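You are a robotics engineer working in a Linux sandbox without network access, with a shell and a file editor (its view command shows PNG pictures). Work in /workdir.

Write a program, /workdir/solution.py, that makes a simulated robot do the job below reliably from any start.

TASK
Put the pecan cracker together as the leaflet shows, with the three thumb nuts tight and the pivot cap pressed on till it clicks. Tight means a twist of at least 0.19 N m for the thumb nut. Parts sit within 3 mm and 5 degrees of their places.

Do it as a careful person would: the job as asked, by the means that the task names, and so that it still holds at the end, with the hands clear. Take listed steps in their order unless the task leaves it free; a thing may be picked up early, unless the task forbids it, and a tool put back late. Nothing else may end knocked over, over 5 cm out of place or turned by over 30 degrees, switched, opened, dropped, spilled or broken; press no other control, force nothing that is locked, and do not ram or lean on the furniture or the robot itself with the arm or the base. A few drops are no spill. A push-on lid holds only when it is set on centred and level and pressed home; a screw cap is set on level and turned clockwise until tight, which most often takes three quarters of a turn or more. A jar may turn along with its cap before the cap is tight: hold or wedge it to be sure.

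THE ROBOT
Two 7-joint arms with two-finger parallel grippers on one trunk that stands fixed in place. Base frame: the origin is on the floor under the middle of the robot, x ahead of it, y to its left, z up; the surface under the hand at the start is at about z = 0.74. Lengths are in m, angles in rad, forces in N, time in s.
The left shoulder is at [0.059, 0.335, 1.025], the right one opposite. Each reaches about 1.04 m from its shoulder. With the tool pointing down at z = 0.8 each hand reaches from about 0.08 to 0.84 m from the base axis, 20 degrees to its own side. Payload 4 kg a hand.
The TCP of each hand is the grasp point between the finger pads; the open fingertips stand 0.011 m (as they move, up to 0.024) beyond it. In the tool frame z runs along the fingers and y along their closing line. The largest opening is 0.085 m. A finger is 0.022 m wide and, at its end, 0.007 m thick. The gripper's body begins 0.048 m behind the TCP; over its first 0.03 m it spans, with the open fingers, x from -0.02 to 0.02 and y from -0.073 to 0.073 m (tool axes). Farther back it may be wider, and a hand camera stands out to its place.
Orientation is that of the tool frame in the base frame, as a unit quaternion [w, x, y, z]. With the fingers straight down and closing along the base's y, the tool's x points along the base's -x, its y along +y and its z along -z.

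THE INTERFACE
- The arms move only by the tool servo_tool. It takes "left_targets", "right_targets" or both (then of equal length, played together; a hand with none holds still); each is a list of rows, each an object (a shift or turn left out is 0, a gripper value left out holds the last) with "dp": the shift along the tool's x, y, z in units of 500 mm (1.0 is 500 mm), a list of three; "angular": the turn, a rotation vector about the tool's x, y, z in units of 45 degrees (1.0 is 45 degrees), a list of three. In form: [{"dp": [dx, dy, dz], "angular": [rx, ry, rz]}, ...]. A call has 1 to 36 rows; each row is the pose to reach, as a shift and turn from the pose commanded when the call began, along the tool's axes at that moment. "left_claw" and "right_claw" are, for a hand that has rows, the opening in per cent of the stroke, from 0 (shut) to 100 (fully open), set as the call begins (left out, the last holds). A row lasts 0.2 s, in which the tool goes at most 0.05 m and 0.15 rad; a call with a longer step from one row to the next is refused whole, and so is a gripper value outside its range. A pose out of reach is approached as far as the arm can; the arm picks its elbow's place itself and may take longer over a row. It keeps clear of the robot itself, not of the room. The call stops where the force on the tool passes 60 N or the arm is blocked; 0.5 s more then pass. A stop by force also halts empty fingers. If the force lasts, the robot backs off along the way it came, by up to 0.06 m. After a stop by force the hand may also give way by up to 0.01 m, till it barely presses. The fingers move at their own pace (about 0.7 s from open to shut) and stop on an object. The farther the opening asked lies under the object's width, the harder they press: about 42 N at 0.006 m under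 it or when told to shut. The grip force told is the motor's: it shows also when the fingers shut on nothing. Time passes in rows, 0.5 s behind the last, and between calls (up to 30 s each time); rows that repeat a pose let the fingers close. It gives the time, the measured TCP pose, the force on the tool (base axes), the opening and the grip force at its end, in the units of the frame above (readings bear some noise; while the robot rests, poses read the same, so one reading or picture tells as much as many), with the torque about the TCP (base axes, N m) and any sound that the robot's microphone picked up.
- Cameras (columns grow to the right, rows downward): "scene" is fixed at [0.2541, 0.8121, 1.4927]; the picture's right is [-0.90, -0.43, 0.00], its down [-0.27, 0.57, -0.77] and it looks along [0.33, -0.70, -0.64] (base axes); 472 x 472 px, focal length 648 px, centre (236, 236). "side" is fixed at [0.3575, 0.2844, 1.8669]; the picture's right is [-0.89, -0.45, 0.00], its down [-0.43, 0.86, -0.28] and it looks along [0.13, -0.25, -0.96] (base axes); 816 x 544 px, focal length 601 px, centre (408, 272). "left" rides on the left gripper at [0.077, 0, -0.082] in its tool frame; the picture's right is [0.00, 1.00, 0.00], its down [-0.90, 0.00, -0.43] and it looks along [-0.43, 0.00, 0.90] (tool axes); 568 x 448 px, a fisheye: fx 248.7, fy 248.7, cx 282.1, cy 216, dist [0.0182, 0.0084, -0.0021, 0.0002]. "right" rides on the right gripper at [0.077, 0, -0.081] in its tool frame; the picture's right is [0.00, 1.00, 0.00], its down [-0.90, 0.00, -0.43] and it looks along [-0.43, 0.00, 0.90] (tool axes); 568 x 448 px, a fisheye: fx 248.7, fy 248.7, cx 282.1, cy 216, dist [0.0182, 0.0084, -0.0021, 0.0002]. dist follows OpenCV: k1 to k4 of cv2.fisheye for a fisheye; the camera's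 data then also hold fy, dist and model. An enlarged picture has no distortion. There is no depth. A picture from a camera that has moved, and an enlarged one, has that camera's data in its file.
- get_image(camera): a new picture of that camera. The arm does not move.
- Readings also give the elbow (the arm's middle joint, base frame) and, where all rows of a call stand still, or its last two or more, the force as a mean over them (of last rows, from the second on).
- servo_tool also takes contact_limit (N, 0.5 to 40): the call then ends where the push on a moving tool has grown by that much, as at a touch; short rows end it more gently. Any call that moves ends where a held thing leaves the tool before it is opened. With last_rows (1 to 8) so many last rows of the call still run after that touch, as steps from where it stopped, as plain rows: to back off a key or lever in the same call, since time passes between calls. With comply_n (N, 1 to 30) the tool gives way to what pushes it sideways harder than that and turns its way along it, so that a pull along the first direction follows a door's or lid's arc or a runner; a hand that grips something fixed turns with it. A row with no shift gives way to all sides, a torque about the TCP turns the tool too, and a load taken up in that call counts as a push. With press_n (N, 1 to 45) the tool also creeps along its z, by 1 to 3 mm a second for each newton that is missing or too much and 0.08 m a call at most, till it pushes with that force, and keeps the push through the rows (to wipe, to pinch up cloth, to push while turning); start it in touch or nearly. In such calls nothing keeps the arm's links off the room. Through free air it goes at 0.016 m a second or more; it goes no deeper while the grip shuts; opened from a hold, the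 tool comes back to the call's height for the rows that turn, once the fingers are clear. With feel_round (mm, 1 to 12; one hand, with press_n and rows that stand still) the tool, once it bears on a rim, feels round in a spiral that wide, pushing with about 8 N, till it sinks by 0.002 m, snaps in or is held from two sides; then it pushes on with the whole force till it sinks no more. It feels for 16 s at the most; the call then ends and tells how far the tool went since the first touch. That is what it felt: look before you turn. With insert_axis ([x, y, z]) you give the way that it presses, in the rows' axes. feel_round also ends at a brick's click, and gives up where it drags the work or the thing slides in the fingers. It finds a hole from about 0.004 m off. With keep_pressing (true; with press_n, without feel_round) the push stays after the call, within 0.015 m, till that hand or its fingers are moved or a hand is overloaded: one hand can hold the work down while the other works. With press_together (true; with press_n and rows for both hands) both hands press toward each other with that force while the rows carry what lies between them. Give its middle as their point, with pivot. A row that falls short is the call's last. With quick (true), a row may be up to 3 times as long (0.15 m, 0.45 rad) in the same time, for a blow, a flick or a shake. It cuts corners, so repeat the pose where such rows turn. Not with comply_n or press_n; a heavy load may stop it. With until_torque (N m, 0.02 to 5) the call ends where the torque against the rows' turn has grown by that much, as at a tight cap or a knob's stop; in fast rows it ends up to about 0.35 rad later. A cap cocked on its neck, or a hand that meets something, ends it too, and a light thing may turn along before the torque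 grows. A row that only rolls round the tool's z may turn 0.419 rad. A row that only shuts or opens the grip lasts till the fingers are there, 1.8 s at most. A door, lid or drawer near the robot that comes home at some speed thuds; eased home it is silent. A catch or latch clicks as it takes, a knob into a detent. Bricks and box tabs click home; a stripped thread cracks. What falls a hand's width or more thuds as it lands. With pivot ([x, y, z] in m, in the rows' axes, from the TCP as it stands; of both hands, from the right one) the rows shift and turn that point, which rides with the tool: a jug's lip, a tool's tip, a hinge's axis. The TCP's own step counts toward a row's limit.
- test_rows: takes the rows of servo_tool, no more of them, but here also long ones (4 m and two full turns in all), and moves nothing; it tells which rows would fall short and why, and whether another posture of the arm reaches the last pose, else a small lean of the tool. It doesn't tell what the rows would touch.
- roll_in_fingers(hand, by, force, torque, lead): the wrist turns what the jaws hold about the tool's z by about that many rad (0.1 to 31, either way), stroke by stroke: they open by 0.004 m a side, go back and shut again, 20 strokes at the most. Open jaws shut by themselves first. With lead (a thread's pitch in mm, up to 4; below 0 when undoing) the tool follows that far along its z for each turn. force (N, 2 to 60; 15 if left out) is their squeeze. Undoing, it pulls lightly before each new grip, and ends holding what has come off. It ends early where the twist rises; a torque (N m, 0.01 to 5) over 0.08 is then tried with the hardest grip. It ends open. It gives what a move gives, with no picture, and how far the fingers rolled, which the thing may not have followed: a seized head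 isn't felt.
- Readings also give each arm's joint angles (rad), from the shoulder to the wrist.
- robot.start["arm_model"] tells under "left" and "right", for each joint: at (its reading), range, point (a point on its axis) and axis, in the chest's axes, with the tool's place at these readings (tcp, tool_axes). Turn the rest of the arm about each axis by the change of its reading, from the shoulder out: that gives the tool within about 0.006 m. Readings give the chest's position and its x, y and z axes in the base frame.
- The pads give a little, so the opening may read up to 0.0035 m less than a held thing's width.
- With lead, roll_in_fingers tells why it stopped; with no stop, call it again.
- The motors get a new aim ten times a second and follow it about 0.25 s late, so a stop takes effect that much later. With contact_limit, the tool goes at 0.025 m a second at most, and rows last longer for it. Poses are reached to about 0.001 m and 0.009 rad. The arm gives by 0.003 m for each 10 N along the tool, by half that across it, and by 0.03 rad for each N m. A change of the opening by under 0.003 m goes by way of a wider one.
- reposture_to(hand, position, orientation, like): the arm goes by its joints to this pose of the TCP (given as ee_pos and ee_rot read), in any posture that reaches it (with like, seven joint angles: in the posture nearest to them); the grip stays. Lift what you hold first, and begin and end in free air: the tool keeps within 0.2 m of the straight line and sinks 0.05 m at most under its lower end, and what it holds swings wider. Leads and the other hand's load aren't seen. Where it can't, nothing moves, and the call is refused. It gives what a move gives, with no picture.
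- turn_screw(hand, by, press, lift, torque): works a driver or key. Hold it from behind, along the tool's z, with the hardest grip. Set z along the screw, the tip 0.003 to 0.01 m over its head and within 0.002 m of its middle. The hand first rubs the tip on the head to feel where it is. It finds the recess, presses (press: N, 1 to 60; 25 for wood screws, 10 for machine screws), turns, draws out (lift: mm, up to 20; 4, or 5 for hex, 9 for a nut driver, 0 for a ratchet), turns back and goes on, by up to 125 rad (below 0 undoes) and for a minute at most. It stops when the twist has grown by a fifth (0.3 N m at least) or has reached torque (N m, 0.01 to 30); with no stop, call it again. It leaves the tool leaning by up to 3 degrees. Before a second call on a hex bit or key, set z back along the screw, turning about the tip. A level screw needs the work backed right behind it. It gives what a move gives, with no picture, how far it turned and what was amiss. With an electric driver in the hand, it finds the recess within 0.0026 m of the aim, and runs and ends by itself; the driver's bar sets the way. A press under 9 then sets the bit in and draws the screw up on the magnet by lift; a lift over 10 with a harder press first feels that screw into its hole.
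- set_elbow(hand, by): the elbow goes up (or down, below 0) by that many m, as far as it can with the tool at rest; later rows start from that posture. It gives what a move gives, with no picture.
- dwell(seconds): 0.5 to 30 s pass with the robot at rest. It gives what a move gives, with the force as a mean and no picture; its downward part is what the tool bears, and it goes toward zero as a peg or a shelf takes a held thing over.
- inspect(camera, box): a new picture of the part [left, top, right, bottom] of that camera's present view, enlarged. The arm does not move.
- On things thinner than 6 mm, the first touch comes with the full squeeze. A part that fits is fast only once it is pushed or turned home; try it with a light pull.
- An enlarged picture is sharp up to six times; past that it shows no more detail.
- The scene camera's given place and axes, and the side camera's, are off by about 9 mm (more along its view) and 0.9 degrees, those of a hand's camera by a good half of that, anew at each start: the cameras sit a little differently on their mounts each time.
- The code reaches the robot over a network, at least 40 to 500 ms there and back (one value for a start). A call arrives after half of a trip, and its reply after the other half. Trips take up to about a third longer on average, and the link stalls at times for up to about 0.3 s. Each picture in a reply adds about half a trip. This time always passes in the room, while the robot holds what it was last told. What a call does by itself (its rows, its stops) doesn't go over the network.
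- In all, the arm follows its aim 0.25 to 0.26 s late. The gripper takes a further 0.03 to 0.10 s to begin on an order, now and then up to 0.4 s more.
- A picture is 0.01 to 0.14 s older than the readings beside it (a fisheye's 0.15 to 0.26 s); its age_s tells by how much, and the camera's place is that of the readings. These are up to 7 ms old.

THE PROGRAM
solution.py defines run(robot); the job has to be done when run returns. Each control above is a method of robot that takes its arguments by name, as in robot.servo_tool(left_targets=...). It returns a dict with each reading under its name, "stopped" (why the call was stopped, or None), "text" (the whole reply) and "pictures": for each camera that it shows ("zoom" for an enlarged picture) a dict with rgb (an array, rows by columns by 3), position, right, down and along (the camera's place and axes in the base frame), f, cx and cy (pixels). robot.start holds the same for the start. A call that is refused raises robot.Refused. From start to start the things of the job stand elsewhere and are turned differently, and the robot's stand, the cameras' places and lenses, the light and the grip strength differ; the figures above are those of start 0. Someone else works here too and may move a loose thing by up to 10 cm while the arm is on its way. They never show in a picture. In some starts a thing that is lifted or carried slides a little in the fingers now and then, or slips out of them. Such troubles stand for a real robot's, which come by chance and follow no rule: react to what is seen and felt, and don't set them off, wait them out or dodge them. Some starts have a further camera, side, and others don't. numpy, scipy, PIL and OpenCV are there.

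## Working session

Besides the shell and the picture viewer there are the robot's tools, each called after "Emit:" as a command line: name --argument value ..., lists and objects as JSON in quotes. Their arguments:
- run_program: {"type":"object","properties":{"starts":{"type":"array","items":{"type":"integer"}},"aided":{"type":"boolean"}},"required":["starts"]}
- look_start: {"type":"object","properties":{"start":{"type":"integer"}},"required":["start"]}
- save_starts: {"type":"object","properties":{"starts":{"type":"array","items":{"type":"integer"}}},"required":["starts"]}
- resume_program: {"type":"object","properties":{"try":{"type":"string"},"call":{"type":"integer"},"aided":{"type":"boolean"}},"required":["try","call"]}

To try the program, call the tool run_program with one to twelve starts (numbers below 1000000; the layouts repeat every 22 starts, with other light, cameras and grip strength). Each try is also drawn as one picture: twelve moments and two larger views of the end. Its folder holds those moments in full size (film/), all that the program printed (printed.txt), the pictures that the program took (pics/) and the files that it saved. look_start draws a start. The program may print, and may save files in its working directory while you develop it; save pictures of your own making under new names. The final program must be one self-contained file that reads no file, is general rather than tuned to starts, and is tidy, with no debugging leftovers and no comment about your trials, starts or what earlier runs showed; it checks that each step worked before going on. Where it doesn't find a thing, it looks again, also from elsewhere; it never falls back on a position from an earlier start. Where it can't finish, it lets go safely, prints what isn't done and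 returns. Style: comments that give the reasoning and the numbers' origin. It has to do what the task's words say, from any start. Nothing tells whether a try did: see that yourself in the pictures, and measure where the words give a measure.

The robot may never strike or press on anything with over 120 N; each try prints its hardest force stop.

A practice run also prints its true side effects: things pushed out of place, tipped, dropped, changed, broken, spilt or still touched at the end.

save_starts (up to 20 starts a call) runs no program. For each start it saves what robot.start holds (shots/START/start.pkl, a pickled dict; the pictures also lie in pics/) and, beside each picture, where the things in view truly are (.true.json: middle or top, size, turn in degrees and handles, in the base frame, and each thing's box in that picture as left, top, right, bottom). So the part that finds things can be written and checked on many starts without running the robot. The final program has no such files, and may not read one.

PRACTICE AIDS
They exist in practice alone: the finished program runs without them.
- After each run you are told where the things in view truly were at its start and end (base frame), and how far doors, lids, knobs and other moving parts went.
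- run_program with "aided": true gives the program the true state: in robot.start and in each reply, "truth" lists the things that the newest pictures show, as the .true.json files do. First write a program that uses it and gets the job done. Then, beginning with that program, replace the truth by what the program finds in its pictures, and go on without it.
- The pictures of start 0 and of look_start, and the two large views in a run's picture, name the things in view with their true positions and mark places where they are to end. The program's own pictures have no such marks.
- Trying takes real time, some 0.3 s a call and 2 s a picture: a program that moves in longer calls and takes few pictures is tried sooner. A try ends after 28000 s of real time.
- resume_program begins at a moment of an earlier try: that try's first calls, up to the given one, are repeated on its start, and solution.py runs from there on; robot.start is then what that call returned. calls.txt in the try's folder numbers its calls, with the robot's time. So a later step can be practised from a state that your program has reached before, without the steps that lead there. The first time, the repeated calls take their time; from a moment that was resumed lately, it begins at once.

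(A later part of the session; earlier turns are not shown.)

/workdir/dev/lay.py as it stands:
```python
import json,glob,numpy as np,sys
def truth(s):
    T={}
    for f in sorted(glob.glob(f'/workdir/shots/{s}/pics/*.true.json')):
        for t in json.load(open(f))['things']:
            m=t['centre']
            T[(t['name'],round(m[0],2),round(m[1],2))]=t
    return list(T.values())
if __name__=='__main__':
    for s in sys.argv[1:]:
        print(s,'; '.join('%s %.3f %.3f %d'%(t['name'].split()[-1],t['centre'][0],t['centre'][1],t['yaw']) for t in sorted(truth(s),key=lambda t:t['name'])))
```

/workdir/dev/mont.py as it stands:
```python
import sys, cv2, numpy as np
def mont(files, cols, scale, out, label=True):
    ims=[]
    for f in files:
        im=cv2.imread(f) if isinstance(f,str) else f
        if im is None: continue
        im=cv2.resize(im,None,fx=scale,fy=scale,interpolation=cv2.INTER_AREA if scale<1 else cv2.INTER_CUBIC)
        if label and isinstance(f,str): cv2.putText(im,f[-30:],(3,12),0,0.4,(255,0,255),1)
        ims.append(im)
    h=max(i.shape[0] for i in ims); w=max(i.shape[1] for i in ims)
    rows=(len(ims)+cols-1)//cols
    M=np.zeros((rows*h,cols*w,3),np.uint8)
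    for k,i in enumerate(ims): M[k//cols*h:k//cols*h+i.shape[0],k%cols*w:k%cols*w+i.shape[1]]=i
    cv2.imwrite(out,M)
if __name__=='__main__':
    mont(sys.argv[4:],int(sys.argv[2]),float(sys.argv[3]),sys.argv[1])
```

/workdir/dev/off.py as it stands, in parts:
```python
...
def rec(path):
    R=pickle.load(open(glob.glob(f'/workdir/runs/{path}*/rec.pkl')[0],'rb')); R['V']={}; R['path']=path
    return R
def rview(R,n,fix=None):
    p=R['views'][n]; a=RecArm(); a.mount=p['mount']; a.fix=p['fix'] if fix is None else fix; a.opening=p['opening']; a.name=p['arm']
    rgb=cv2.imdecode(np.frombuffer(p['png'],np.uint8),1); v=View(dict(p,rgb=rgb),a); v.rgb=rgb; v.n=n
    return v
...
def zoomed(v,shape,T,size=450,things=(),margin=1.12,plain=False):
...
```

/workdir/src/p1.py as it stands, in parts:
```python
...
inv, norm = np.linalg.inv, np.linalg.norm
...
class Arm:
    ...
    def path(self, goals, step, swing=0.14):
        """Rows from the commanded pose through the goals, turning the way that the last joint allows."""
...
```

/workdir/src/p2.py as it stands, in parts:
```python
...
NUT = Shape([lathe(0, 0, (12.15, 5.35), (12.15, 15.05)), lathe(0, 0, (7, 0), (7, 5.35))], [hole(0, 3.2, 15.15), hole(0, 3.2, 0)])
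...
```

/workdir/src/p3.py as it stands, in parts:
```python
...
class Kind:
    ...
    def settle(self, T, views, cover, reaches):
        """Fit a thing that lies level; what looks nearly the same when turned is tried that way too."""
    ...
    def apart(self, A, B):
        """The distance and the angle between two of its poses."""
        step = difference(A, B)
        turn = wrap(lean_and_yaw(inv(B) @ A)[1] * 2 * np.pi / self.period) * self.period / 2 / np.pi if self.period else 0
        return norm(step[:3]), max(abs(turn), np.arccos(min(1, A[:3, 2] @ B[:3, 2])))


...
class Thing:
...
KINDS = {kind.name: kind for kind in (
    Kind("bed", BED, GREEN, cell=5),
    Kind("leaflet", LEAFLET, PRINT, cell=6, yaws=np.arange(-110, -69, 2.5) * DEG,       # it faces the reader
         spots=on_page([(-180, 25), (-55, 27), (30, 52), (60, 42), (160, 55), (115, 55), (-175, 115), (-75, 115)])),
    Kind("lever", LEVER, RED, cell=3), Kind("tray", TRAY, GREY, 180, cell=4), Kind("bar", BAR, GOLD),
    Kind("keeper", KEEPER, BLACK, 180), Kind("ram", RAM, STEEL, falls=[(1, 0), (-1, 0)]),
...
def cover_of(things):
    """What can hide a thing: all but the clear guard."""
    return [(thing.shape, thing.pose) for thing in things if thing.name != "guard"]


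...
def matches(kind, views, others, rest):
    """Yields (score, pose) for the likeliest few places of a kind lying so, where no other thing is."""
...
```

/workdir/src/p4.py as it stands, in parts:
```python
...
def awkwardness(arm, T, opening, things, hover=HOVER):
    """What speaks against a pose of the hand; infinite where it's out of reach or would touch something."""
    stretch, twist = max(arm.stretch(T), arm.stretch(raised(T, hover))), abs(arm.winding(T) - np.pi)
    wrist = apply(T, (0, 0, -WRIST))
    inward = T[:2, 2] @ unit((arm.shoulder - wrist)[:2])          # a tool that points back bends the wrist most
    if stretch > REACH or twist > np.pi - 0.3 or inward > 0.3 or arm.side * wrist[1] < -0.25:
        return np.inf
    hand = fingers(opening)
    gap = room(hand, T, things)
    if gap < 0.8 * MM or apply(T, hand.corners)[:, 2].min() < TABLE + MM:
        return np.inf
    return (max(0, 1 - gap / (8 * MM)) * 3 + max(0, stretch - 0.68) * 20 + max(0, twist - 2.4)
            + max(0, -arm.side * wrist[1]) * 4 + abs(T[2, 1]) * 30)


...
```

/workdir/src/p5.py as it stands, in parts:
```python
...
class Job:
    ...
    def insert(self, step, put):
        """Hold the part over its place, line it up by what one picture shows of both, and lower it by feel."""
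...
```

```bash
cd /workdir && cat src/p5.py
```

```text
# ---------------------------------------------------------------- the job

# The leaflet's steps: the part, its place on the bed (x, y, z in mm, yaw in degrees), and the height at which
# its underside first comes down to what it must fit over or between.
Step = collections.namedtuple("Step", "name place entry")
STEPS = [Step(name, flat(x * MM, y * MM, z * MM, yaw * DEG), entry * MM) for name, x, y, z, yaw, entry in (
    ("anvil", -113, 12, 14, 0, 53), ("nut", -113, 12, 40, 0, 53), ("ram", 24, 12, 14, 0, 34),
    ("keeper", -10, 12, 34, 90, 57.7), ("nut", -10, 40, 44, 0, 57.7), ("nut", -10, -16, 44, 0, 57.7),
    ("lever", 84, -18, 14, 0, 43.3), ("cap", 84, -18, 34, 0, 43.3), ("bar", 54, 12, 34, 0, 54),
    ("guard", -60, 12, 14, 0, 21))]
LOOSE_FIT = {"nut": 6.5 * MM, "cap": 1.5 * MM}      # how far over its seat a part stops sliding: at the thread, the catch
PITCH = 1 * MM
TWIST = 0.25            # N m: the 0.19 asked for and three times the reading's noise
Held = collections.namedtuple("Held", "part hold width")        # hold is the part's pose in the tool frame


class Job:
    def __init__(self, robot):
        self.arms = [Arm(robot, "left"), Arm(robot, "right")]
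        self.things, self.bed = [], None
        self.busy = None        # the arm that is out over the table
        self.held = None        # what that hand holds
        self.last_seen = {}

    def others(self, *but):
        return [thing for thing in self.things if thing not in but]

    def fitted(self, step):
        return next((thing for thing in self.things if thing.step is step), None)

    # ------------------------------------------------------------ moving about

    def move(self, *goals, **options):
        arm = self.busy
        stopped = arm.move(*goals, **options)
        if self.held:
            part = self.held.part
            part.pose = arm.pose @ self.held.hold
            if arm.opening < self.held.width - 4 * MM:
                self.held = None
                raise Trouble(f"the {part.name} slipped out of the fingers")
        return stopped

    def travel(self, arm, goal, opening=None):
        if self.busy is not arm:
            self.park()
        self.busy = arm
        part, hold, _ = self.held or (None, None, None)
        stopped = self.move(*route(arm, goal, self.others(part), part and (part.shape, hold)), opening=opening)
        if stopped:
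            raise Trouble(f"the {arm.name} arm was stopped on its way: {stopped}")

    def park(self):
        if self.busy:
            self.travel(self.busy, flat(0.40, 0.45 * self.busy.side, 1.08, 0.7 * self.busy.side) @ DOWN)
        self.busy = None

    def look_down(self, point, radius, winding=0.6):
        """A picture of the surroundings of a point from 0.2 m above; for a far point the hand leans."""
        arm = min(self.arms, key=lambda arm: norm(point - arm.shoulder) - 0.08 * (arm is self.busy))
        bearing = arm.bearing(point)
        for lean in np.arange(0, 41, 5) * DEG:
            T = (flat(*point[:2], TABLE, bearing) @ frame(turn=(0, -lean, 0))
                 @ flat(0, 0, 0.2, arm.side * winding) @ DOWN)
            if arm.stretch(T) < REACH and room(fingers(STROKE), T, self.things) > 0.02:
                break
        self.travel(arm, arm.drawn_in(T), STROKE)
        return arm.look(point, radius)

    # ------------------------------------------------------------ looking

    def overviews(self, aside):
        """Two rows of three pictures that take in the whole worktop."""
        views = []
        for y, order in (-0.33, -1), (0.02, 1), (0.33, -1):
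            arm = self.arms[y < 0]
            for x, pitch, middle, radius in ((0.52, -14, 0.47, 0.24), (0.69 - 0.03 * (y == 0.02), 12, 0.77, 0.29))[::order]:
                self.travel(arm, arm.drawn_in(frame((x, y + aside, 1.08), (0, -pitch * DEG, 0)) @ DOWN), STROKE)
                views.append(arm.look((middle, y + aside, TABLE), radius))
        return views

    def calibrate(self, arm):
        """Find how the camera really sits on the hand, from three views of the bed that must agree.

        The hand turns by a third of a circle between them and steps aside, or the camera's roll wouldn't show.
        """
        middle, views = self.bed.middle, []
        bearing = arm.bearing(middle)
        for winding, aside in (60, 0.07), (180, 0), (300, -0.07):
            T = flat(*middle[:2], 0.90, bearing) @ flat(0, -arm.side * aside, 0, arm.side * winding * DEG) @ DOWN
            self.travel(arm, arm.drawn_in(T), STROKE)
            views.append(arm.look(middle, 0.15))
        doubt = 10, 10, 0.05, 0.1, 0.1, 3
        for depth in 0, -0.01, 0.01:        # the bare slab first: its outline can't be mistaken for another edge
            arm.fix = frame((0, 0, depth))
            T = fit(SLAB, on_table(self.bed.pose), views, doubt, (20, 20, 14, 10, 7, 5), calibrate=True)[0]
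            T, quality, _ = fit(BED, T, views, doubt, (4, 3, 2, 1, 1, 0.6), calibrate=True)
            if quality > 0.72:
                self.bed.pose, arm.calibrated = T, True
                return
        arm.fix = np.eye(4)
        raise Trouble("the views of the bed don't agree")

    def survey(self, aside):
        """Find the bed and all that isn't on it yet; large things first, as they hide and mimic small ones."""
        views = self.overviews(aside)
        if not (all(arm.calibrated for arm in self.arms) and self.see_bed(views, (6, 4, 2, 1), least=0.65)):
            found = max(filter(None, (find(KINDS["bed"], [view], []) for view in views)), key=first, default=None)
            if not found:
                raise Trouble("the cracker's bed is nowhere to be seen")
            if not self.bed:
                self.bed = Thing(KINDS["bed"], found[1])
            self.move_bed(found[1])
        self.last_seen.update({thing.name: thing.middle for thing in self.things if not thing.step})
        self.things = [self.bed] + [thing for thing in self.things if thing.step or thing.name == "leaflet"]
        for arm in self.arms:
            if not arm.calibrated:
                self.calibrate(arm)
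        wanted = ["leaflet", "tray"] + [step.name for step in STEPS]
        for thing in self.others(self.bed):
            wanted.remove(thing.name)
        for name in sorted(wanted, key=list(KINDS).index):
            found = find(KINDS[name], views, self.things)
            if found:
                self.things.append(Thing(KINDS[name], found[1]))

    def seek(self, kind):
        """Look for a missing part from close by and from two sides: where it was, round the bed, then all over."""
        points = [*apply(self.bed.pose, [(-0.08, 0, 0), (0.08, 0, 0)])]
        points += [np.array([x, y, TABLE]) for y in (-0.45, -0.22, 0, 0.22, 0.45) for x in (0.38, 0.58, 0.76)]
        if kind.name in self.last_seen:
            points.insert(0, self.last_seen[kind.name])
        for point in points:
            found = find(kind, [self.look_down(point, 0.16, winding) for winding in (0.6, 2.6)], self.things)
            if found:
                self.things.append(Thing(kind, found[1]))
                return self.things[-1]
        raise Trouble(f"no {kind.name} is to be seen")

    def move_bed(self, T):
        change = T @ inv(self.bed.pose)
        for thing in [self.bed] + [thing for thing in self.things if thing.step]:
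            thing.pose = change @ thing.pose

    def see_bed(self, views, reaches, least=0.45):
        """Bring the bed's pose up to date; it rests on the table, whatever earlier pictures said."""
        T, quality, seen = fit(BED, on_table(self.bed.pose), views, (3, 3, 0.5, 0.1, 0.1, 1), reaches,
                               cover_of(self.others(self.bed)))
        if quality < least or seen < 0.05:
            return False
        self.move_bed(T)
        return True

    def see_held(self, view):
        """Measure how the part lies in the fingers. It can slide and tip between the pads, not across them.

        Depth shows poorly in one picture, so the last hold is trusted while it fits, and slid ones are tried only then.
        """
        part, hold, width = self.held
        pads = frame((0, 0, fingertip(width) - 6 * MM))

        def tried(T):
            T, quality, _ = fit(part.shape, T, [view], (2, 0.7, 0.7, 0.7, 3, 0.7), (2.5, 1.5, 1, 0.6, 0.4), axes=view.tool[:3, :3])
            return quality, T

        quality, T = tried(view.tool @ hold)
        if quality < 0.8:
            slides = itertools.product((0, -4, 4), (0, 3, 6), (0, -7, 7, -15, 15))
            slid = max((tried(view.tool @ pads @ frame((x * MM, 0, z * MM), (0, tip * DEG, 0)) @ inv(pads) @ hold)
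                        for x, z, tip in slides), key=first)
            if slid[0] > quality + 0.1:
                quality, T = tried(slid[1])
        if quality > 0.5:
            part.pose, self.held = T, self.held._replace(hold=inv(view.tool) @ T)
        return quality > 0.5

    # ------------------------------------------------------------ taking and putting

    def plan(self, part, place):
        """How to bring a part to its place, or else to a free spot from which that is easier; and which it is.

        Without a place, any free spot will do.
        """
        things = self.others(part)
        direct = Plan(np.inf, *[None] * 4) if place is None else best_plan(self.arms, part, things, place)
        if direct.cost > 5.5:
            pick, spots = best_plan(self.arms, part, things), []
            if pick.arm is None:
                raise Trouble(f"neither hand can get at the {part.name}")
            hold = inv(resting(part.pose)) @ pick.take
            for spot in free_spots(part, things + [self.lever_room()], pick.arm, hold):
                then = 0 if place is None else best_plan(self.arms, Thing(part.kind, spot), things, place).cost
                spots.append((then, spot))
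                if then < 3 or len(spots) >= (7 if min(spots, key=first)[0] < np.inf else 30):
                    break
            then, spot = min(spots, key=first, default=(np.inf, None))
            if then + 2.5 < direct.cost:
                return pick._replace(put=spot @ hold), False
        if direct.arm is None:
            raise Trouble(f"no grip will bring the {part.name} to its place")
        return direct, True

    def lever_room(self):
        """The lever's handle will reach out over the table: this stands for it there."""
        return Thing(KINDS["lever"], raised(self.bed.pose @ STEPS[6].place, -14 * MM))

    def take(self, part, place):
        """Grip the part, after a look from close above. Returns the pose it is to get, and whether that's the place."""
        for _ in range(3):
            plan, direct = self.plan(part, place)
            arm, before = plan.arm, resting(part.pose)
            self.travel(arm, raised(plan.take, HOVER), STROKE)
            view = arm.look(part.middle, part.shape.radius + 0.02)
            score, T = part.kind.settle(before, [view], cover_of(self.others(part)), (6, 4, 2, 1, 0.6))
            if score < 0.45:
                raise Trouble(f"the {part.name} isn't where it was")
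            part.pose = resting(T)
            distance, angle = part.kind.apart(T, before)
            if distance < 8 * MM and angle < 8 * DEG:
                break
        else:
            raise Trouble(f"the {part.name} won't hold still")
        take, width = part.pose @ inv(before) @ plan.take, plan.grip.width
        opening = next((width + more for more in (18 * MM, 14 * MM) if room(fingers(width + more), take, self.others(part)) > 3 * MM),
                       width + 10 * MM)
        self.move(raised(take, HOVER), raised(take, 0.04), opening=opening, rest=0)
        if self.move(take, step=4 * MM, contact_limit=8):
            raise Trouble(f"the fingers met something on the way to the {part.name}")
        arm.grip(0)
        if abs(arm.opening - width) > 3.5 * MM:
            raise Trouble(f"the fingers didn't close on the {part.name}")
        missed = apply(inv(take), arm.pose[:3, 3]) * (1, 0, 1)        # along y the closing fingers centre the part
        self.held = Held(part, frame(-missed) @ inv(take) @ part.pose, arm.opening)
        return plan.put @ inv(take) @ part.pose, direct

    def let_go(self):
        arm, self.held = self.busy, None
        arm.grip(arm.opening + SLACK + MM)
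        arm.move(arm.drawn_in(raised(arm.aim, HOVER)))

    def look_at_held(self):
        part = self.held.part
        middle = (part.pose[:3, 3] + self.busy.pose[:3, 3]) / 2
        return self.busy.look(middle, min(part.shape.radius, 0.05) + 0.03)

    def set_down(self, spot):
        part = self.held.part
        self.travel(self.busy, raised(spot, 0.04) @ inv(self.held.hold))
        self.see_held(self.look_at_held())
        goal = spot @ inv(self.held.hold)
        self.move(raised(goal, 15 * MM), rest=0)
        self.move(raised(goal, -MM), step=1.5 * MM, contact_limit=5)
        self.let_go()
        part.pose = spot

    # ------------------------------------------------------------ fitting

    def place_of(self, step):
        """Where a part belongs; the bar follows the two pins as they stand."""
        if step.name != "bar":
            return self.bed.pose @ step.place
        a, b = self.fitted(STEPS[2]).pose[:3, 3], apply(self.fitted(STEPS[6]).pose, (0, 30 * MM, 0))
        return flat(*(a + b)[:2] / 2, self.bed.pose[2, 3] + step.place[2, 3], np.arctan2(*(b - a)[1::-1]))

    def insert(self, step, put):
        """Hold the part over its place, line it up by what one picture shows of both, and lower it by feel."""
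        arm, part = self.busy, self.held.part
        turn = flat(0, 0, 0, lean_and_yaw(inv(self.place_of(step)) @ put)[1])      # which of its like poses
        turn = min(part.kind.alike(np.eye(4)), key=lambda T: norm(T - turn)) if part.kind.period else turn
        entry, end = step.entry - step.place[2, 3], LOOSE_FIT.get(step.name, 0)

        def tool(height):
            return raised(self.place_of(step) @ turn, height) @ inv(self.held.hold)

        def look(view, reaches):
            if not self.see_held(view):
                raise Trouble(f"the {part.name} can't be made out in the fingers")
            if not self.see_bed([view], reaches):
                raise Trouble("the bed isn't where it was")
            if room(fingers(arm.opening), tool(end), self.others(part)) < 0 or arm.stretch(tool(entry)) > REACH + 8 * MM:
                raise Trouble(f"the {part.name} has slid too far in the fingers")

        self.travel(arm, tool(0.072 - step.place[2, 3]))        # 14 mm over the highest stud
        look(arm.look((part.middle + self.place_of(step)[:3, 3]) / 2, 0.09), (5, 3, 2, 1))
        # An error of depth shows as one along the tool's x, so further tries go that way first.
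        for aside in (0, 0), (0, 0), (1.2, 0), (-1.2, 0), (0, 1), (0, -1), (2.4, 0), (-2.4, 0):
            self.move(tool(entry + 5 * MM), step=0.015)
            look(self.look_at_held(), (2, 1, 0.6, 0.4))
            offset = arm.pose[:3, :3] @ np.r_[aside, 0] * MM
            self.move(*(shifted(tool(h), offset) for h in (entry + 3 * MM, end - 1.5 * MM)), step=1.5 * MM, contact_limit=10)
            height = part.pose[2, 3] - self.place_of(step)[2, 3]
            if height < end + 2.8 * MM:         # whatever it can catch on lies 5 mm or more higher
                return
            self.move(raised(arm.aim, max(0, entry - height) + 4 * MM), step=4 * MM, rest=0)
        raise Trouble(f"the {part.name} won't go onto its place")

    def press_cap(self):
        """Push harder and harder till the cap clicks, then try it with a light pull."""
        arm = self.busy
        for force in 20, 30, 40:
            self.move(raised(arm.aim, -0.02), step=MM, contact_limit=force)
            if "snap" in (arm.reply.get("heard") or ""):
                break
        if not self.move(raised(arm.aim, 3 * MM), step=0.3 * MM, contact_limit=3):
            raise Trouble("the cap doesn't click on")

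    def strokes(self, nut, seat):
        """The arm that has most room to turn this nut, and its poses over one stroke, clockwise."""
        things, grip, options = self.others(nut), GRIPS["nut"][0], []
        for arm, tilt in itertools.product(sorted(self.arms, key=lambda arm: arm is not self.busy), TILTS[:9]):
            yaws = arm.bearing(seat) + arm.side * np.arange(22.5, 340, 15)[::-arm.side] * DEG
            poses = [flat(*seat, yaw) @ grip.tool(0, tilt) for yaw in yaws]
            free = [awkwardness(arm, T, grip.width + SLACK, things) < np.inf for T in poses]
            for count in range(13, 3, -1):          # half a turn if it can be, an eighth at least
                starts = [k for k in range(len(free)) if sum(free[k:k + count]) == count]
                if starts:
                    k = min(starts, key=lambda k: abs(k + count / 2 - len(free) / 2))
                    options.append((count - abs(tilt) / (4 * DEG) + 2 * (arm is self.busy), arm, poses[k:k + count]))
                    break
            if options and options[-1][0] == 15:
                break
        if not options:
            raise Trouble("neither hand has room to turn the nut")
        return max(options, key=first)[1:]

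    def tighten(self, nut):
        """Spin the nut down with a light grip that slips at the seat; then turn it slowly with a hard one."""
        seat, width = self.place_of(nut.step)[:3, 3], GRIPS["nut"][0].width
        arm, stroke = self.strokes(nut, seat)
        sweep = (len(stroke) - 1) * 15 * DEG
        self.travel(arm, raised(stroke[0], HOVER), width + SLACK + MM)
        if not self.see_bed([arm.look(seat, 0.06)], (4, 2, 1, 0.6)):
            raise Trouble("the bed isn't where it was")
        stroke = [shifted(T, self.place_of(nut.step)[:3, 3] - seat) for T in stroke]
        if self.move(stroke[0], step=4 * MM, contact_limit=8):
            raise Trouble("the fingers met something on the way to the nut")
        down = [raised(T, -PITCH * k / 24) for k, T in enumerate(stroke)]        # the hand follows the thread
        firm = False
        for count in range(int(12 * 2 * np.pi / sweep)):        # twice the turns that the thread has
            arm.grip(0 if firm else width - 2.5 * MM)
            if abs(arm.opening - width) > 2 * MM:
                nut.step = None
                raise Trouble("the nut isn't on its stud")
            if firm:
                stopped = arm.play(arm.path(down[:4], 0.01, 2 * DEG), until_torque=TWIST)
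            else:
                stopped = arm.play(arm.path(down, 0.01), until_torque=0.08)
            if firm and (stopped and "torque" in stopped or arm.torque[2] > TWIST - 0.02):
                return self.let_go()
            firm = not firm and bool(stopped or arm.torque[2] > 0.08 or count * sweep > 7 * 2 * np.pi)
            done = int(np.argmin([norm(difference(T, arm.aim)[3:]) for T in stroke]))
            arm.play([arm.aim] * 2 + arm.path(stroke[done::-1], 0.01), width + SLACK + MM)
        raise Trouble("the nut doesn't get tight")

    def sits(self, part, view):
        """Measure a fitted part. Tells whether it's on its seat, and whether it's true to its place as well."""
        place = min(part.kind.alike(self.place_of(part.step)), key=lambda T: norm(difference(T, part.pose)[3:]))
        start = flat(*part.pose[:2, 3], place[2, 3], lean_and_yaw(part.pose)[1])
        T, quality, _ = fit(part.shape, start, [view], (2, 2, 0.3, 0.5, 0.5, 3), (4, 2, 1, 0.6), cover_of(self.others(part)))
        part.pose = T
        distance, angle = part.kind.apart(T, place)
        return quality > 0.5 and distance < 2.5 * MM and angle < 4 * DEG

    def check(self, part):
        """See from above, with the fingers open, that the part sits at its place."""
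        arm = self.busy
        arm.grip(STROKE)
        view = arm.look(apply(self.place_of(part.step), part.shape.middle), part.shape.radius + 0.03)
        self.see_bed([view], (3, 2, 1, 0.6))
        if not self.sits(part, view):
            raise Trouble(f"the {part.name} doesn't sit at its place")

    def mount(self, step):
        kind = KINDS[step.name]
        part = self.fitted(step)
        if not part:
            loose = [thing for thing in self.things if thing.kind is kind and not thing.step]
            part = min(loose, key=lambda t: norm(t.middle - self.place_of(step)[:3, 3])) if loose else self.seek(kind)
            if step.name == "lever":
                for thing in self.others(part):
                    if thing.name in GRIPS and not thing.step and thing.gap(LEVER, self.lever_room().pose) < 0.02:
                        self.set_down(self.take(thing, None)[0])
            for _ in range(3):
                put, direct = self.take(part, self.place_of(step))
                if direct:
                    break
                self.set_down(put)
            else:
                raise Trouble(f"no grip will bring the {part.name} to its place")
            self.insert(step, put)
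            if step.name == "cap":
                self.press_cap()
            self.let_go()
            part.step = step
        if step.name == "nut":
            self.tighten(part)
        self.check(part)

    def clear_hand(self):
        """Lay down what the hand holds, and bring it up."""
        if self.held:
            part, hold, _ = self.held
            spot = next(free_spots(part, self.others(part) + [self.lever_room()], self.busy, inv(hold)), None)
            if spot is None:
                raise Trouble(f"there is no room to lay the {part.name} down")
            self.set_down(spot)
        elif self.busy:
            self.let_go()


def run(robot):
    job = Job(robot)
    for arm in job.arms:           # out of each other's way and out of the pictures
        job.busy = arm
        job.park()
    steps, failures = list(STEPS), 0
    for _ in range(12):
        try:
            job.clear_hand()
            job.survey(aside=(0, 0.04, -0.04)[failures % 3])
            while steps:
                job.mount(steps[0])
                steps, failures = steps[1:], 0
            break
        except (Trouble, robot.Refused) as trouble:
            print(f"Starting anew at the {steps[0].name}: {trouble}.")
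            failures += 1
            if failures == 4:
                break
    job.clear_hand()
    job.park()
    print("Not done: " + ", ".join(step.name for step in steps) if steps else "The cracker is assembled.")
```

```bash
cd /workdir && cat dev/log.py dev/off.py dev/sum.py dev/carry.py dev/t5.py dev/t10.py dev/t8.py dev/lg.sh; cat out/b2.py; ls runs runs/022* | head -60
```

```text
# ================= development wrapper (not part of the final program)
import pickle as _pk, time as _time, traceback as _tb, sys as _sys
_L=open('log.txt','w',buffering=1); _R={'views':[],'fits':[]}; _t0=_time.time(); _S={'truth':[]}
np.set_printoptions(precision=2,suppress=True,linewidth=250)
def _log(*a): print('%4.0f'%(_time.time()-_t0),*a,file=_L)
_KN={'bed':('bed',(0,0),0),'block':('anvil',(-6,0),0),'ram':('ram',(32,0),0),'plate':('keeper',(0,0),90),'lever':('lever',(-71.5,-13),0),'bar':('bar',(0,0),0),'guard':('guard',(0,0),0),'nut':('nut',(0,0),0),'cap':('cap',(0,0),0),'tray':('tray',(0,0),0)}
def _name(shape): return next((k.name for k in KINDS.values() if k.shape is shape),'?')
def _truth(name,T,tr):
    c=[]
    for t in tr or []:
        k=t['name'].split()[-1]
        if k in _KN and _KN[k][0]==name:
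            _,o,y=_KN[k]; c.append((flat(*t['centre'][:2],t['foot_top_z'][0],t['yaw']*DEG)@flat(o[0]*MM,o[1]*MM,0,y*DEG),t.get('tilt')))
    if not c: return ''
    X,tilt=min(c,key=lambda c:norm(c[0][:3,3]-T[:3,3])); d=difference(levelled(T),X); p=KINDS[name].period
    return 'err %s yaw %.0f truetilt %s'%(d[:3]*1e3,wrap(d[5]*2*np.pi/p)*p/2/np.pi/DEG if p else 0,tilt)
_read=Arm.read
def _r(s,reply):
    _read(s,reply)
    if 'truth' in reply: _S['truth']=reply['truth']
Arm.read=_r
_play=Arm.play
def _p(s,poses,opening=None,**o):
    goal=poses[-1]; r=_play(s,poses,opening,**o); d=difference(s.pose,goal); x=s.reply
    _log('  play',s.name[0],len(poses),'t=%.0f'%x['t'],'goal',np.round(goal[:3,3]*1e3,1),'off',d[:3]*1e3,'%.1f'%(norm(d[3:])/DEG),'open %.1f G%.0f'%(s.opening*1e3,x[s.name+'_grip_force']),'F',s.force,'M',np.array(x[s.name+'_ft_torque']),'q7 %.1f'%s.joints[6],' '.join('%s=%s'%(k[:5],v) for k,v in o.items()),'STOP '+r.replace('stopped in ','').replace('the ','')[:60] if r else '',{k:v for k,v in x.items() if 'sound' in k or 'heard' in k} or '')
    if r and not('torque grew' in r or 'changed by as much' in r) or 'sound' in x['text']: _log('     TEXT',' | '.join(l for l in x['text'].split('\n') if not l.startswith(('left_','right_','chest','t:','truth')))[:500])
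    return r
Arm.play=_p
_vi=View.__init__
def _v(s,picture,arm):
    _vi(s,picture,arm); s.n=len(_R['views'])
    _R['views'].append(dict({k:v for k,v in picture.items() if k!='rgb'},png=cv2.imencode('.png',picture['rgb'])[1].tobytes() if _KEEP else None,arm=arm.name,tool=arm.pose,mount=arm.mount,fix=arm.fix,opening=arm.opening))
    _log('  view',s.n,arm.name[0],'f %.0f'%s.f)
View.__init__=_v
_look=Arm.look
class _Spy:
    def __init__(s,r): s.r=r
    def __getattr__(s,k):
        v=getattr(s.r,k)
        if k not in('inspect','servo_tool'): return v
        def f(**a):
            _S['calls']=_S.get('calls',0)+1; x=v(**a)
            if k=='inspect': _S['truth']=x.get('truth')
            return x
        return f
_fit=fit
def fit(shape,T,views,doubt,reaches,things=(),axes=np.eye(3),calibrate=False):
    r=_fit(shape,T,views,doubt,reaches,things,axes,calibrate); f=_sys._getframe(1); who=[]
    while f: who.append(f.f_code.co_name); f=f.f_back
    if 'find' not in who:
        n=_name(shape); d=difference(r[0],T); tag=next(w for w in who if w not in('rate','settle','<genexpr>','tried'))
        _R['fits'].append(dict(tag=tag,name=n,T0=T,T=r[0],q=r[1],seen=r[2],views=[v.n for v in views],fix=views[0].arm.fix,things=[(_name(s),X) for s,X in things],truth=_S['truth'],doubt=doubt,reaches=reaches,axes=axes))
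        if not(tag=='see_held' and who[1]=='<genexpr>'): _log('  fit#%d'%(len(_R['fits'])-1),tag,n,'v',[v.n for v in views],'q %.2f seen %.2f'%r[1:],'moved',d[:3]*1e3,d[3:]/DEG,'lean %.1f'%(norm(lean_and_yaw(r[0])[0])/DEG),_truth(n,r[0],_S['truth']))
    return r
_find=find
def find(kind,views,*a,**k):
    r=_find(kind,views,*a,**k); _log(' find',kind.name,r and ('%.2f'%r[0],apply(r[1],kind.shape.middle)*1e3,'%.0f'%(lean_and_yaw(r[1])[1]/DEG)),r and _truth(kind.name,r[1],_S.get('start')) or ''); return r
_plan=Job.plan
def _pl(s,part,place):
    p,d=_plan(s,part,place); _log('PLAN',part.name,p.arm.name,'grip',GRIPS[part.name].index(p.grip),'tilt %.0f cost %.1f'%(np.arccos(min(1,-p.take[2,2]))/DEG,p.cost),'direct' if d else 'staged'); return p,d
Job.plan=_pl
def _wrap(n):
    f=getattr(Job,n)
    def g(s,*a,**k):
        _log(n.upper(),*[getattr(x,'name','') for x in a],'call',_S.get('calls'))
        _R.setdefault('states',{})[_S.get('calls')]=dict(things=[(t.name,t.pose.tolist(),t.step and [x is t.step for x in STEPS].index(True)) for t in s.things],arms=[(r.fix.tolist(),r.mount.tolist(),r.aim.tolist(),r.doubt.tolist(),r.calibrated) for r in s.arms],busy=s.busy and s.busy.name,held=s.held and (s.things.index(s.held.part),s.held.hold.tolist(),s.held.width))
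        try: return f(s,*a,**k)
        except Trouble as e:
            if not getattr(e,'told',0): _log('TROUBLE',e); e.told=1
            raise
    setattr(Job,n,g)
for _n in ('mount','insert','tighten','check','set_down','seek','calibrate','survey','clear_hand','press_cap','turn_over','swing_back','inspect_all'):
    if hasattr(Job,_n): _wrap(_n)
_KEEP=True
_run=run
def run(robot):
    _S['start']=robot.start.get('truth')
    try: _run(_Spy(robot)); _log('END')
    except Exception: _log(_tb.format_exc()); print(_tb.format_exc()[-400:])
    finally: _pk.dump(_R,open('rec.pkl','wb')); _L.close()
# offline helpers
import sys,pickle,glob,time
sys.path.insert(0,'/workdir/dev')
from lay import truth
from mont import mont
import glob as _g
for _f in sorted(_g.glob('/workdir/src/p[1-5].py')): exec(compile(open(_f).read(),_f,'exec'))
np.set_printoptions(precision=2,suppress=True,linewidth=200)
class FakeArm(Arm):
    def __init__(s,name): s.name=name; s.fix=np.eye(4); s.mounts=[]; s.calibrated=True; s.side=1 if name=='left' else -1; s.shoulder=np.array([0.06,0.33*s.side,1.025])
def load_views(pics):
    arms={n:FakeArm(n) for n in('left','right')}
    for p in pics: arms[p['arm']].mounts.append(inv(p['tool'])@camera_pose(p))
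    V=[]
    for p in pics:
        a=arms[p['arm']]; a.opening=p['opening']; v=View(p,a); v.rgb=p['rgb']; V.append(v)
    return arms,V
def survey(n): return load_views(pickle.load(open(glob.glob(f'/workdir/runs/*_start{n}/survey.pkl')[0],'rb')))
KN={'bed':('bed',(0,0),0),'block':('anvil',(-6,0),0),'ram':('ram',(32,0),0),'plate':('keeper',(0,0),90),'lever':('lever',(-71.5,-13),0),'bar':('bar',(0,0),0),'guard':('guard',(0,0),0),'nut':('nut',(0,0),0),'cap':('cap',(0,0),0),'tray':('tray',(0,0),0)}
def tposes(n):
    out=[]
    for t in truth(n%22):
        k=t['name'].split()[-1]
        if k not in KN: continue
        name,o,y=KN[k]
        out.append((name,flat(*t['centre'][:2],t['foot_top_z'][0],t['yaw']*DEG)@flat(o[0]*MM,o[1]*MM,0,y*DEG)))
    return out
def draw(view,shape,T,im=None,s=1,col=(255,0,255),things=(),mask=True):
    if im is None: im=cv2.resize(view.rgb[:,:,::-1],None,fx=s,fy=s,interpolation=cv2.INTER_CUBIC)
    eye=apply(inv(T),view.pose[:3,3]); f=shape.facing(eye)
    i=np.flatnonzero((f==1)|(f==2)&shape.sharp); i=i[~shape.hides(eye,shape.points[i])]
    P=apply(T,shape.points[i])
    if mask: P=P[view.sees(P,things)]
    for u in view.project(P):
        if abs(u).max()<5000: cv2.circle(im,tuple(np.round(((u+.5)*s-.5)*16).astype(int)),10,col,-1,cv2.LINE_AA,4)
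    return im
def csurvey(n):
    arms,V=survey(n); C=pickle.load(open('/workdir/out/cal.pkl','rb'))[n]
    for k,a in arms.items(): a.fix,a.bed=C[k]
    return arms,V

class RecArm:
    calibrated=True
def rec(path):
    R=pickle.load(open(glob.glob(f'/workdir/runs/{path}*/rec.pkl')[0],'rb')); R['V']={}; R['path']=path
    return R
def rview(R,n,fix=None):
    p=R['views'][n]; a=RecArm(); a.mount=p['mount']; a.fix=p['fix'] if fix is None else fix; a.opening=p['opening']; a.name=p['arm']
    rgb=cv2.imdecode(np.frombuffer(p['png'],np.uint8),1); v=View(dict(p,rgb=rgb),a); v.rgb=rgb; v.n=n
    return v
def SH(n): return KINDS[n].shape
def zoomed(v,shape,T,size=450,things=(),margin=1.12,plain=False):
    px=v.project(apply(T,shape.points)); lo,hi=px.min(0),px.max(0); c=(lo+hi)/2; h=(hi-lo).max()/2*margin; s=size/2/h
    M=np.array([[s,0,size/2-s*c[0]],[0,s,size/2-s*c[1]]])
    im=cv2.warpAffine(np.ascontiguousarray(v.rgb[:,:,::-1]),M,(size,size),flags=cv2.INTER_CUBIC)
    g=np.percentile(im,97); im=(255*np.clip(im/max(g,60),0,1)**0.7).astype(np.uint8)
    if plain: return im
    eye=apply(inv(T),v.pose[:3,3]); f=shape.facing(eye)
    i=np.flatnonzero((f==1)|(f==2)&shape.sharp); i=i[~shape.hides(eye,shape.points[i])]
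    P=apply(T,shape.points[i]); P=P[v.sees(P,things)]
    for u in v.project(P)@M[:,:2].T+M[:,2]: cv2.circle(im,tuple(np.round(u*16).astype(int)),16,(255,0,255),-1,cv2.LINE_AA,4)
    return im
def show(items,cols=4,size=450,out='/workdir/out/m1.png',plain=False):
    ims=[]
    for R,k in items:
        f=R['fits'][k]; v=rview(R,f['views'][0],f['fix']); im=zoomed(v,SH(f['name']),f['T'],size,[(SH(n),X) for n,X in f['things']],plain=plain)
        cv2.putText(im,'%s #%d %s q%.2f'%(R['path'],k,f['tag'],f['q']),(3,14),0,.45,(255,0,0)); ims.append(im)
    mont(ims,cols,1,out)
def fits(R,name,tags=None): return [(R,k) for k,f in enumerate(R['fits']) if f['name']==name and (tags is None or f['tag'] in tags)]
# one short summary per run: python dev/sum.py 019
import sys,glob,re
for d in sorted(glob.glob('/workdir/runs/%s*'%sys.argv[1]),key=lambda d:int(d.split('start')[1])):
    try: L=open(d+'/log.txt').read().split('\n')
    except Exception: print(d,'no log'); continue
    n=int(d.split('start')[1]); o='%d(L%d)'%(n,n%22); G=set()
    for l in L:
        w=l.split()
        if len(w)<2: continue
        if w[1]=='MOUNT': o+=' |'+w[2][:3]
        elif w[1]=='PLAN': o+=' %s%s/%s%s'%(w[3][0],w[5],w[7],'>' if 'staged' in l else '')
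        elif w[1]=='TROUBLE': o+=' !!%s[%s]'%(w[0],' '.join(w[2:])[:70])
        elif w[1]=='SURVEY' and len(o)>12: o+=' SURVEY'
        elif w[1] in('SEEK','TURN_OVER','SWING_BACK','END'): o+=' '+w[1]+(w[0] if w[1]=='END' else '')
        elif w[1]=='find' and 'None' in l and 'bed' not in l: o+=' no-'+w[2]
        elif w[1]=='play':
            if 'conta=10' in l: o+=' i'
            if 'until=0.25' in l: o+=' T' if 'STOP' in l else ' t'
            m=re.search(r"'heard': '([^']*)'",l)
            if m: o+=' <%s>'%m.group(1)
            m=re.search(r' G(\d+)',l)
            if m: G.add(int(m.group(1)))
        elif 'Error' in l: o+=' ERR '+l[:150]
    print(o,'G%d'%max(G,default=0))
# per grasp: where taken, how it truly lay in the hand at first look (slide), or where it was next seen
from off import *
for d in sorted(glob.glob('/workdir/runs/%s*/rec.pkl'%sys.argv[1])):
    R=pickle.load(open(d,'rb')); F=R['fits']; o=d.split('/')[-2][9:]+':'; last=None; seen=set()
    def tr(f,T):
        c=[]
        for t in f['truth'] or []:
            k=t['name'].split()[-1]
            if k in KN and KN[k][0]==f['name']: c.append(t)
        return min(c,key=lambda t:norm(np.array(t['centre'])-apply(T,SH(f['name']).middle)),default=None)
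    for f in F:
        if (f['views'][0],f['tag']) in seen: continue
        seen.add((f['views'][0],f['tag']))
        if f['tag']=='take':
            t=tr(f,f['T'])
            if t: o+=' | %s(%d,%d%s)'%(f['name'][:3],t['centre'][0]*1e3,t['centre'][1]*1e3,' T%d'%t['tilt'] if t['tilt']>3 else '')
            last=1
        if f['tag']=='see_held' and last:
            t=tr(f,f['T0']); last=None
            if t:
                m=apply(f['T0'],SH(f['name']).middle); e=(np.array(t['centre'])-m)*1e3
                o+=' h' if norm(e)<2.5 and t['tilt']<4 else ' h[%s t%d]'%(' '.join('%.0f'%x for x in e),t['tilt'])
    print(o)
from off import *
for n in map(int,sys.argv[1:]):
    arms,V=csurvey(n); t0=time.time(); TR=tposes(n); things=[]; o='%d'%n
    fx={k:a.fix for k,a in arms.items()}
    for a in arms.values(): a.fix=np.eye(4)
    f=[find(KINDS['bed'],[v],[]) for v in V[:6]]; b=max(filter(None,f),key=first,default=None)
    T=[T for k,T in TR if k=='bed'][0]; o+=' raw %s %s'%([round(x[0],2) for x in f if x],(difference(b[1],T)[[0,1,5]]*[1e3,1e3,57]).round() if b else None)
    for k,a in arms.items(): a.fix=fx[k]
    things=[Thing(KINDS['bed'],T)]
    for name in ['leaflet','lever','tray','bar','keeper','ram','anvil','guard','nut','nut','nut','cap']:
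        k=KINDS[name]
        b=find(k,V[:6],things)
        if b is None: o+=' %s:NONE'%name; continue
        things.append(Thing(k,b[1]))
        if name=="leaflet": o+=' leaf %.2f'%b[0]; continue
        e=min([difference(b[1],T) for kk,T in TR if kk==name] or [np.ones(6)],key=lambda d:norm(d[:2]))
        ey=wrap(e[5]*2*np.pi/k.period)*k.period/2/np.pi if k.period else 0
        bad=norm(e[:3])>0.004 or abs(ey)>4*DEG
        o+=' %s %.2f%s'%(name[:3],b[0],' BAD%s'%np.r_[e[:3]*1e3,ey/DEG].round() if bad else '')
    print(o,'t=%.0f'%(time.time()-t0),flush=True)
# rests on recorded close-ups
from off import *
for p in sys.argv[2:]:
    R=rec(p); seen=set()
    for f in R['fits']:
        if f['tag']!='take' or f['name'] not in sys.argv[1] or f['views'][0] in seen: continue
        seen.add(f['views'][0]); v=rview(R,f['views'][0],f['fix']); k=KINDS[f['name']]; th=[Thing(KINDS[n],T) for n,T in f['things']]
        t=min([t for t in f['truth'] if KN.get(t['name'].split()[-1],[0])[0]==f['name']],key=lambda t:norm(t['centre']-f['T'][:3,3]),default={'tilt':-1})
        o=[]
        for r in k.rests:
            m=max(matches(k,[v],th,r),key=first,default=None)
            o.append('%.2f/%.2f'%(m[0],k.settle(m[1],[v],cover_of(th),(1,.6,.4))[0]) if m else '-')
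        print(p[9:],f['name'],'T%d'%t['tilt'],*o,end=' | ')
    print()
from off import *
LEAF={0:(0.83,0.03,-87),1:(.82,.01,-86),2:(.85,-.03,-90),3:(.83,.04,-85),4:(.82,.03,-92),5:(.84,.01,-90),6:(.82,.05,-95),7:(.84,.06,-91),8:(.84,-.11,-90),9:(.84,.10,-87),10:(.83,.09,-90),11:(.85,-.01,-89),12:(.84,-.06,-88),13:(.83,.01,-91),14:(.81,.14,-87),15:(.84,.15,-89),16:(.87,-.16,-85),17:(.84,-.1,-89),18:(.84,0,-90),19:(.84,-.1,-88),20:(.82,0,-91),21:(.84,0,-89)}
def fakejob(n):
    j=Job.__new__(Job); j.arms=[FakeArm('left'),FakeArm('right')]; j.busy=j.held=None
    j.things=[Thing(KINDS[k],T) for k,T in tposes(n)]; j.bed=[t for t in j.things if t.name=='bed'][0]
    x,y,a=LEAF[n]; j.things.append(Thing(KINDS['leaflet'],flat(x,y,TABLE,a*DEG)))
    return j
def desc(part,p):
    return '%s%d/%d(%.1f)'%(p.arm.name[0],GRIPS[part.name].index(p.grip),round(np.arccos(min(1,-p.take[2,2]))/DEG),p.cost)
if __name__=='__main__':
  for n in map(int,sys.argv[1:]):
    j=fakejob(n); o='%d'%n; t0=time.time()
    for st in STEPS:
        loose=[t for t in j.things if t.name==st.name and not t.mounted]
        if not loose: o+=' | no '+st.name; j.things.append(Thing(KINDS[st.name],j.bed.pose@st.place)); j.things[-1].mounted=True; continue
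        part=min(loose,key=lambda t:norm(t.middle-j.place_of(st)[:3,3])); o+=' | '+st.name[:3]
        if st.name=='lever':
            for th in j.others(part):
                if th.name in GRIPS and not th.mounted and th.gap(LEVER,j.lever_room().pose)<0.02:
                    p,d=j.plan(th,None); th.pose=p.put@inv(p.take)@levelled(th.pose); o+=' [%s %s]'%(th.name,desc(th,p))
        for _ in range(3):
            try: p,d=j.plan(part,j.place_of(st))
            except Trouble as e: o+=' FAIL'; break
            o+=' '+desc(part,p)
            if d: break
            part.pose=p.put@inv(p.take)@levelled(part.pose); o+='>(%.2f,%.2f)'%tuple(part.middle[:2])
        part.pose=j.place_of(st); part.mounted=True
    print(o,'t=%.0f'%(time.time()-t0),flush=True)
#!/bin/sh
# condensed log
sed -e 's/np.float64//g' -e 's/array//g' -e 's/  */ /g' -e 's/\[ /[/g' -e 's/ \]/]/g' -e 's/ truetilt 0//' $1/log.txt | grep -v ' view '
def _tighten(job,nut):
    seat=job.place_of(nut.step)[:3,3]; width=.0254
    arm,stroke=job.strokes(nut,seat)
    def yaw():
        arm.look(seat,.04); return [round(t['yaw']) for t in _S['truth'] if 'nut' in t['name'] and t['centre'][2]>.77][0]
    job.travel(arm,raised(stroke[0],HOVER),width+.008); job.see_bed([arm.look(seat,.06)],(4,2,1,.6))
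    stroke=[shifted(T,job.place_of(nut.step)[:3,3]-seat) for T in stroke]; seat=job.place_of(nut.step)[:3,3]
    job.move(stroke[0],step=.004); y=yaw(); sweep=15*(len(stroke)-1)
    down=[raised(T,-PITCH*k/24) for k,T in enumerate(stroke)]
    def at(a): return frame(seat)@flat(0,0,0,-a*DEG)@frame(-seat)@stroke[0]
    def back(a=0): arm.play([arm.aim]*2+arm.path([at(a)],.01),width+.008)
    for k in range(30):
        arm.grip(width-.003); arm.play(arm.path(down,.01)); back(); y1=yaw(); d=(y-y1)%360; y=y1
        if k>5 and (d<sweep-25 or d>350): break
    _log('X seated after',k,d,y,'tilt',np.arccos(-stroke[0][2,2])/DEG)
    back(45); arm.grip(0); arm.play(arm.path([at(0)],.01)); back(); _log('X undone',yaw())
    arm.grip(0); o=[]
    for a in range(5,91,5):
        arm.play(arm.path([at(a)],.01)); m=arm.torque[2]; arm.play([arm.aim]*4); o.append('%d:%.0f/%.0f'%(yaw(),m*100,arm.torque[2]*100))
    _log('X',' '.join(o),'G',arm.reply[arm.name+'_grip_force']); back()
    for sp in (2,2,8,8,22,22):
        arm.grip(0); st=arm.play(arm.path([at(66)],.01,sp*DEG),**({'quick':True} if sp>9 else {})); m=arm.torque[2]; h=arm.reply.get('heard'); back(); _log('X speed',sp,m,yaw(),st or '',h or '')
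    for tq in (.3,1.0):
        r=arm.robot.roll_in_fingers(hand=arm.name,by=1.5,force=60,torque=tq); arm.read(r); arm.aim=arm.pose
        _log('X',[l for l in r['text'].split('\n') if not l.startswith(('left','right','chest','t:','truth'))],yaw())
    job.let_go(); raise SystemExit
Job.tighten=_tighten
_r0=_run
def _run(robot):
    try: _r0(robot)
    except SystemExit: pass
runs:
003_start0
004_start0
005_start0
006_start21
007_start21
008_start21
009_start21
010_start21
011_start21
012_start21
014_start16
014_start5
015_start110
015_start111
015_start112
015_start113
015_start114
015_start115
015_start116
015_start117
015_start118
015_start119
015_start120
016_start121
016_start122
016_start123
016_start124
016_start125
016_start126
016_start127
016_start128
016_start129
016_start130
016_start131
017_start21
018_start17
018_start21
018_start5
019_start220
019_start222
019_start225
019_start228
019_start236
019_start237
019_start238
019_start241
020_start222
021_start220
021_start222
021_start228
021_start236
022_start220
022_start222
022_start228
022_start237

runs/022_start220:
calls.txt
film
```

```bash
cd /workdir && sed -i 's/resting(/levelled(/g; s/ + abs(T\[2, 1\]) \* 30//' src/p4.py src/p5.py && sed -i 's/np.arccos(min(1, A\[:3, 2\] @ B\[:3, 2\]))/np.arccos(np.clip(A[:3, 2] @ B[:3, 2], -1, 1))/' src/p3.py && grep -n "resting\|\* 30" src/*.py; cat > /tmp/a.py <<'E'
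import sys; sys.path.insert(0,'/workdir/dev')
from off import *
ims=[]
for p in ('019_start238','019_start222'):
    R=rec(p); seen=set()
    for k,f in enumerate(R['fits']):
        if f['tag']!='take' or f['name']!='nut' or f['views'][0] in seen: continue
        seen.add(f['views'][0])
        t=min([t for t in f['truth'] if 'nut' in t['name']],key=lambda t:norm(t['centre']-f['T'][:3,3]),default={'tilt':-1})
        print(p,k,f['views'],t['tilt'],f['q'],t.get('centre'))
        v=rview(R,f['views'][0],f['fix'])
        if t['tilt']>90 or len(ims)<1:
            ims.append(zoomed(v,NUT,f['T'],400,plain=True,margin=1.4))
mont(ims[:8],4,1,'/workdir/out/m1.png')
E
OMP_NUM_THREADS=1 python /tmp/a.py
```

```text
019_start238 19 [24] 0 0.9164824020118348 [0.781, -0.111, 0.747]
019_start238 44 [39] 0 0.8892556477094273 [0.64, -0.326, 0.747]
019_start238 46 [46] 180 0.7454338086689033 [0.626, -0.228, 0.747]
019_start222 17 [18] 0 0.9195603188043167 [0.555, 0.043, 0.747]
019_start222 19 [25] 0 0.8796391041523709 [0.567, 0.044, 0.747]
019_start222 21 [32] 0 0.8965365118153472 [0.632, 0.016, 0.747]
019_start222 44 [45] 0 0.9043596557267112 [0.428, -0.043, 0.747]
019_start222 52 [50] 0 0.8904674196246962 [0.343, -0.174, 0.747]
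019_start222 54 [57] 0 0.9106479200449473 [0.338, -0.171, 0.747]
019_start222 56 [64] 0 0.9107955328785102 [0.355, -0.165, 0.747]
019_start222 58 [71] 180 0.8083172335053332 [0.315, -0.157, 0.747]
```

View /workdir/out/m1.png

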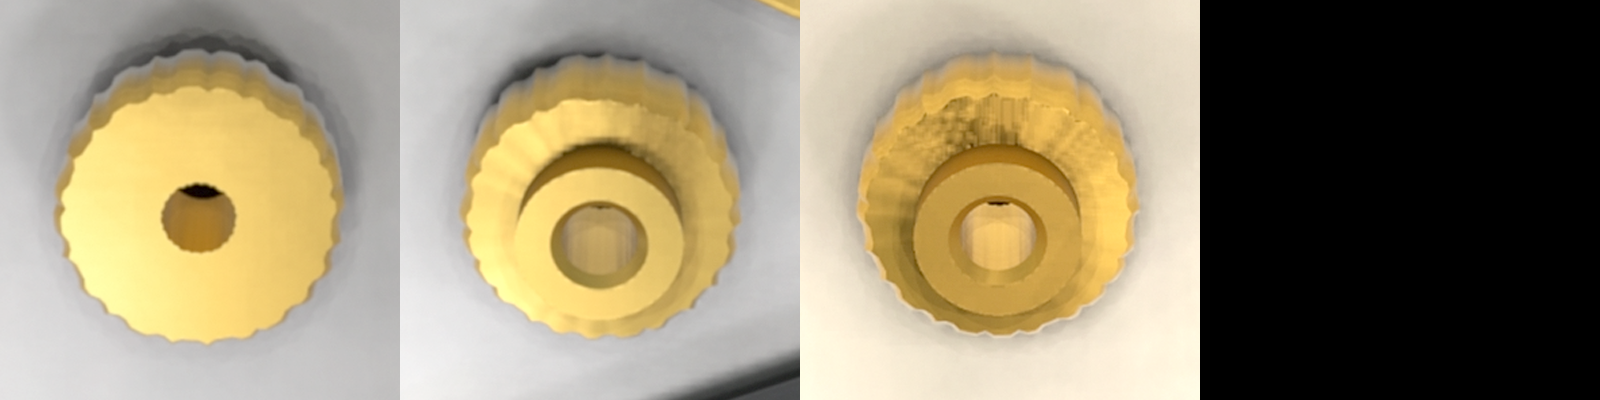

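```bash
cd /workdir && cat > /tmp/a.py <<'E'
import sys; sys.path.insert(0,'/workdir/dev')
from off import *
ims=[]
for p,k in (('019_start238',46),('019_start222',58)):
    R=rec(p); f=R['fits'][k]; v=rview(R,f['views'][0],f['fix']); K=KINDS['nut']
    th=[Thing(KINDS[n],T) for n,T in f['things']]
    for r in K.rests[:2]:
        m=max(matches(K,[v],th,r),key=first); s,T=K.settle(m[1],[v],cover_of(th),(1,.6,.4))
        print(p,m[0],s,T[:3,3])
        ims.append(zoomed(v,NUT,T,400,margin=1.3))
mont(ims[:8],4,1,'/workdir/out/m1.png')
E
OMP_NUM_THREADS=1 python /tmp/a.py
```

```text
019_start238 0.7452585816385449 0.7005644187559793 [ 0.63 -0.23  0.74]
019_start238 0.6925433183378062 0.7382250764896705 [ 0.63 -0.23  0.76]
019_start222 0.6236368485989152 0.7754027427688801 [ 0.31 -0.16  0.74]
019_start222 0.7395545733253475 0.7943086831272769 [ 0.32 -0.16  0.76]
```

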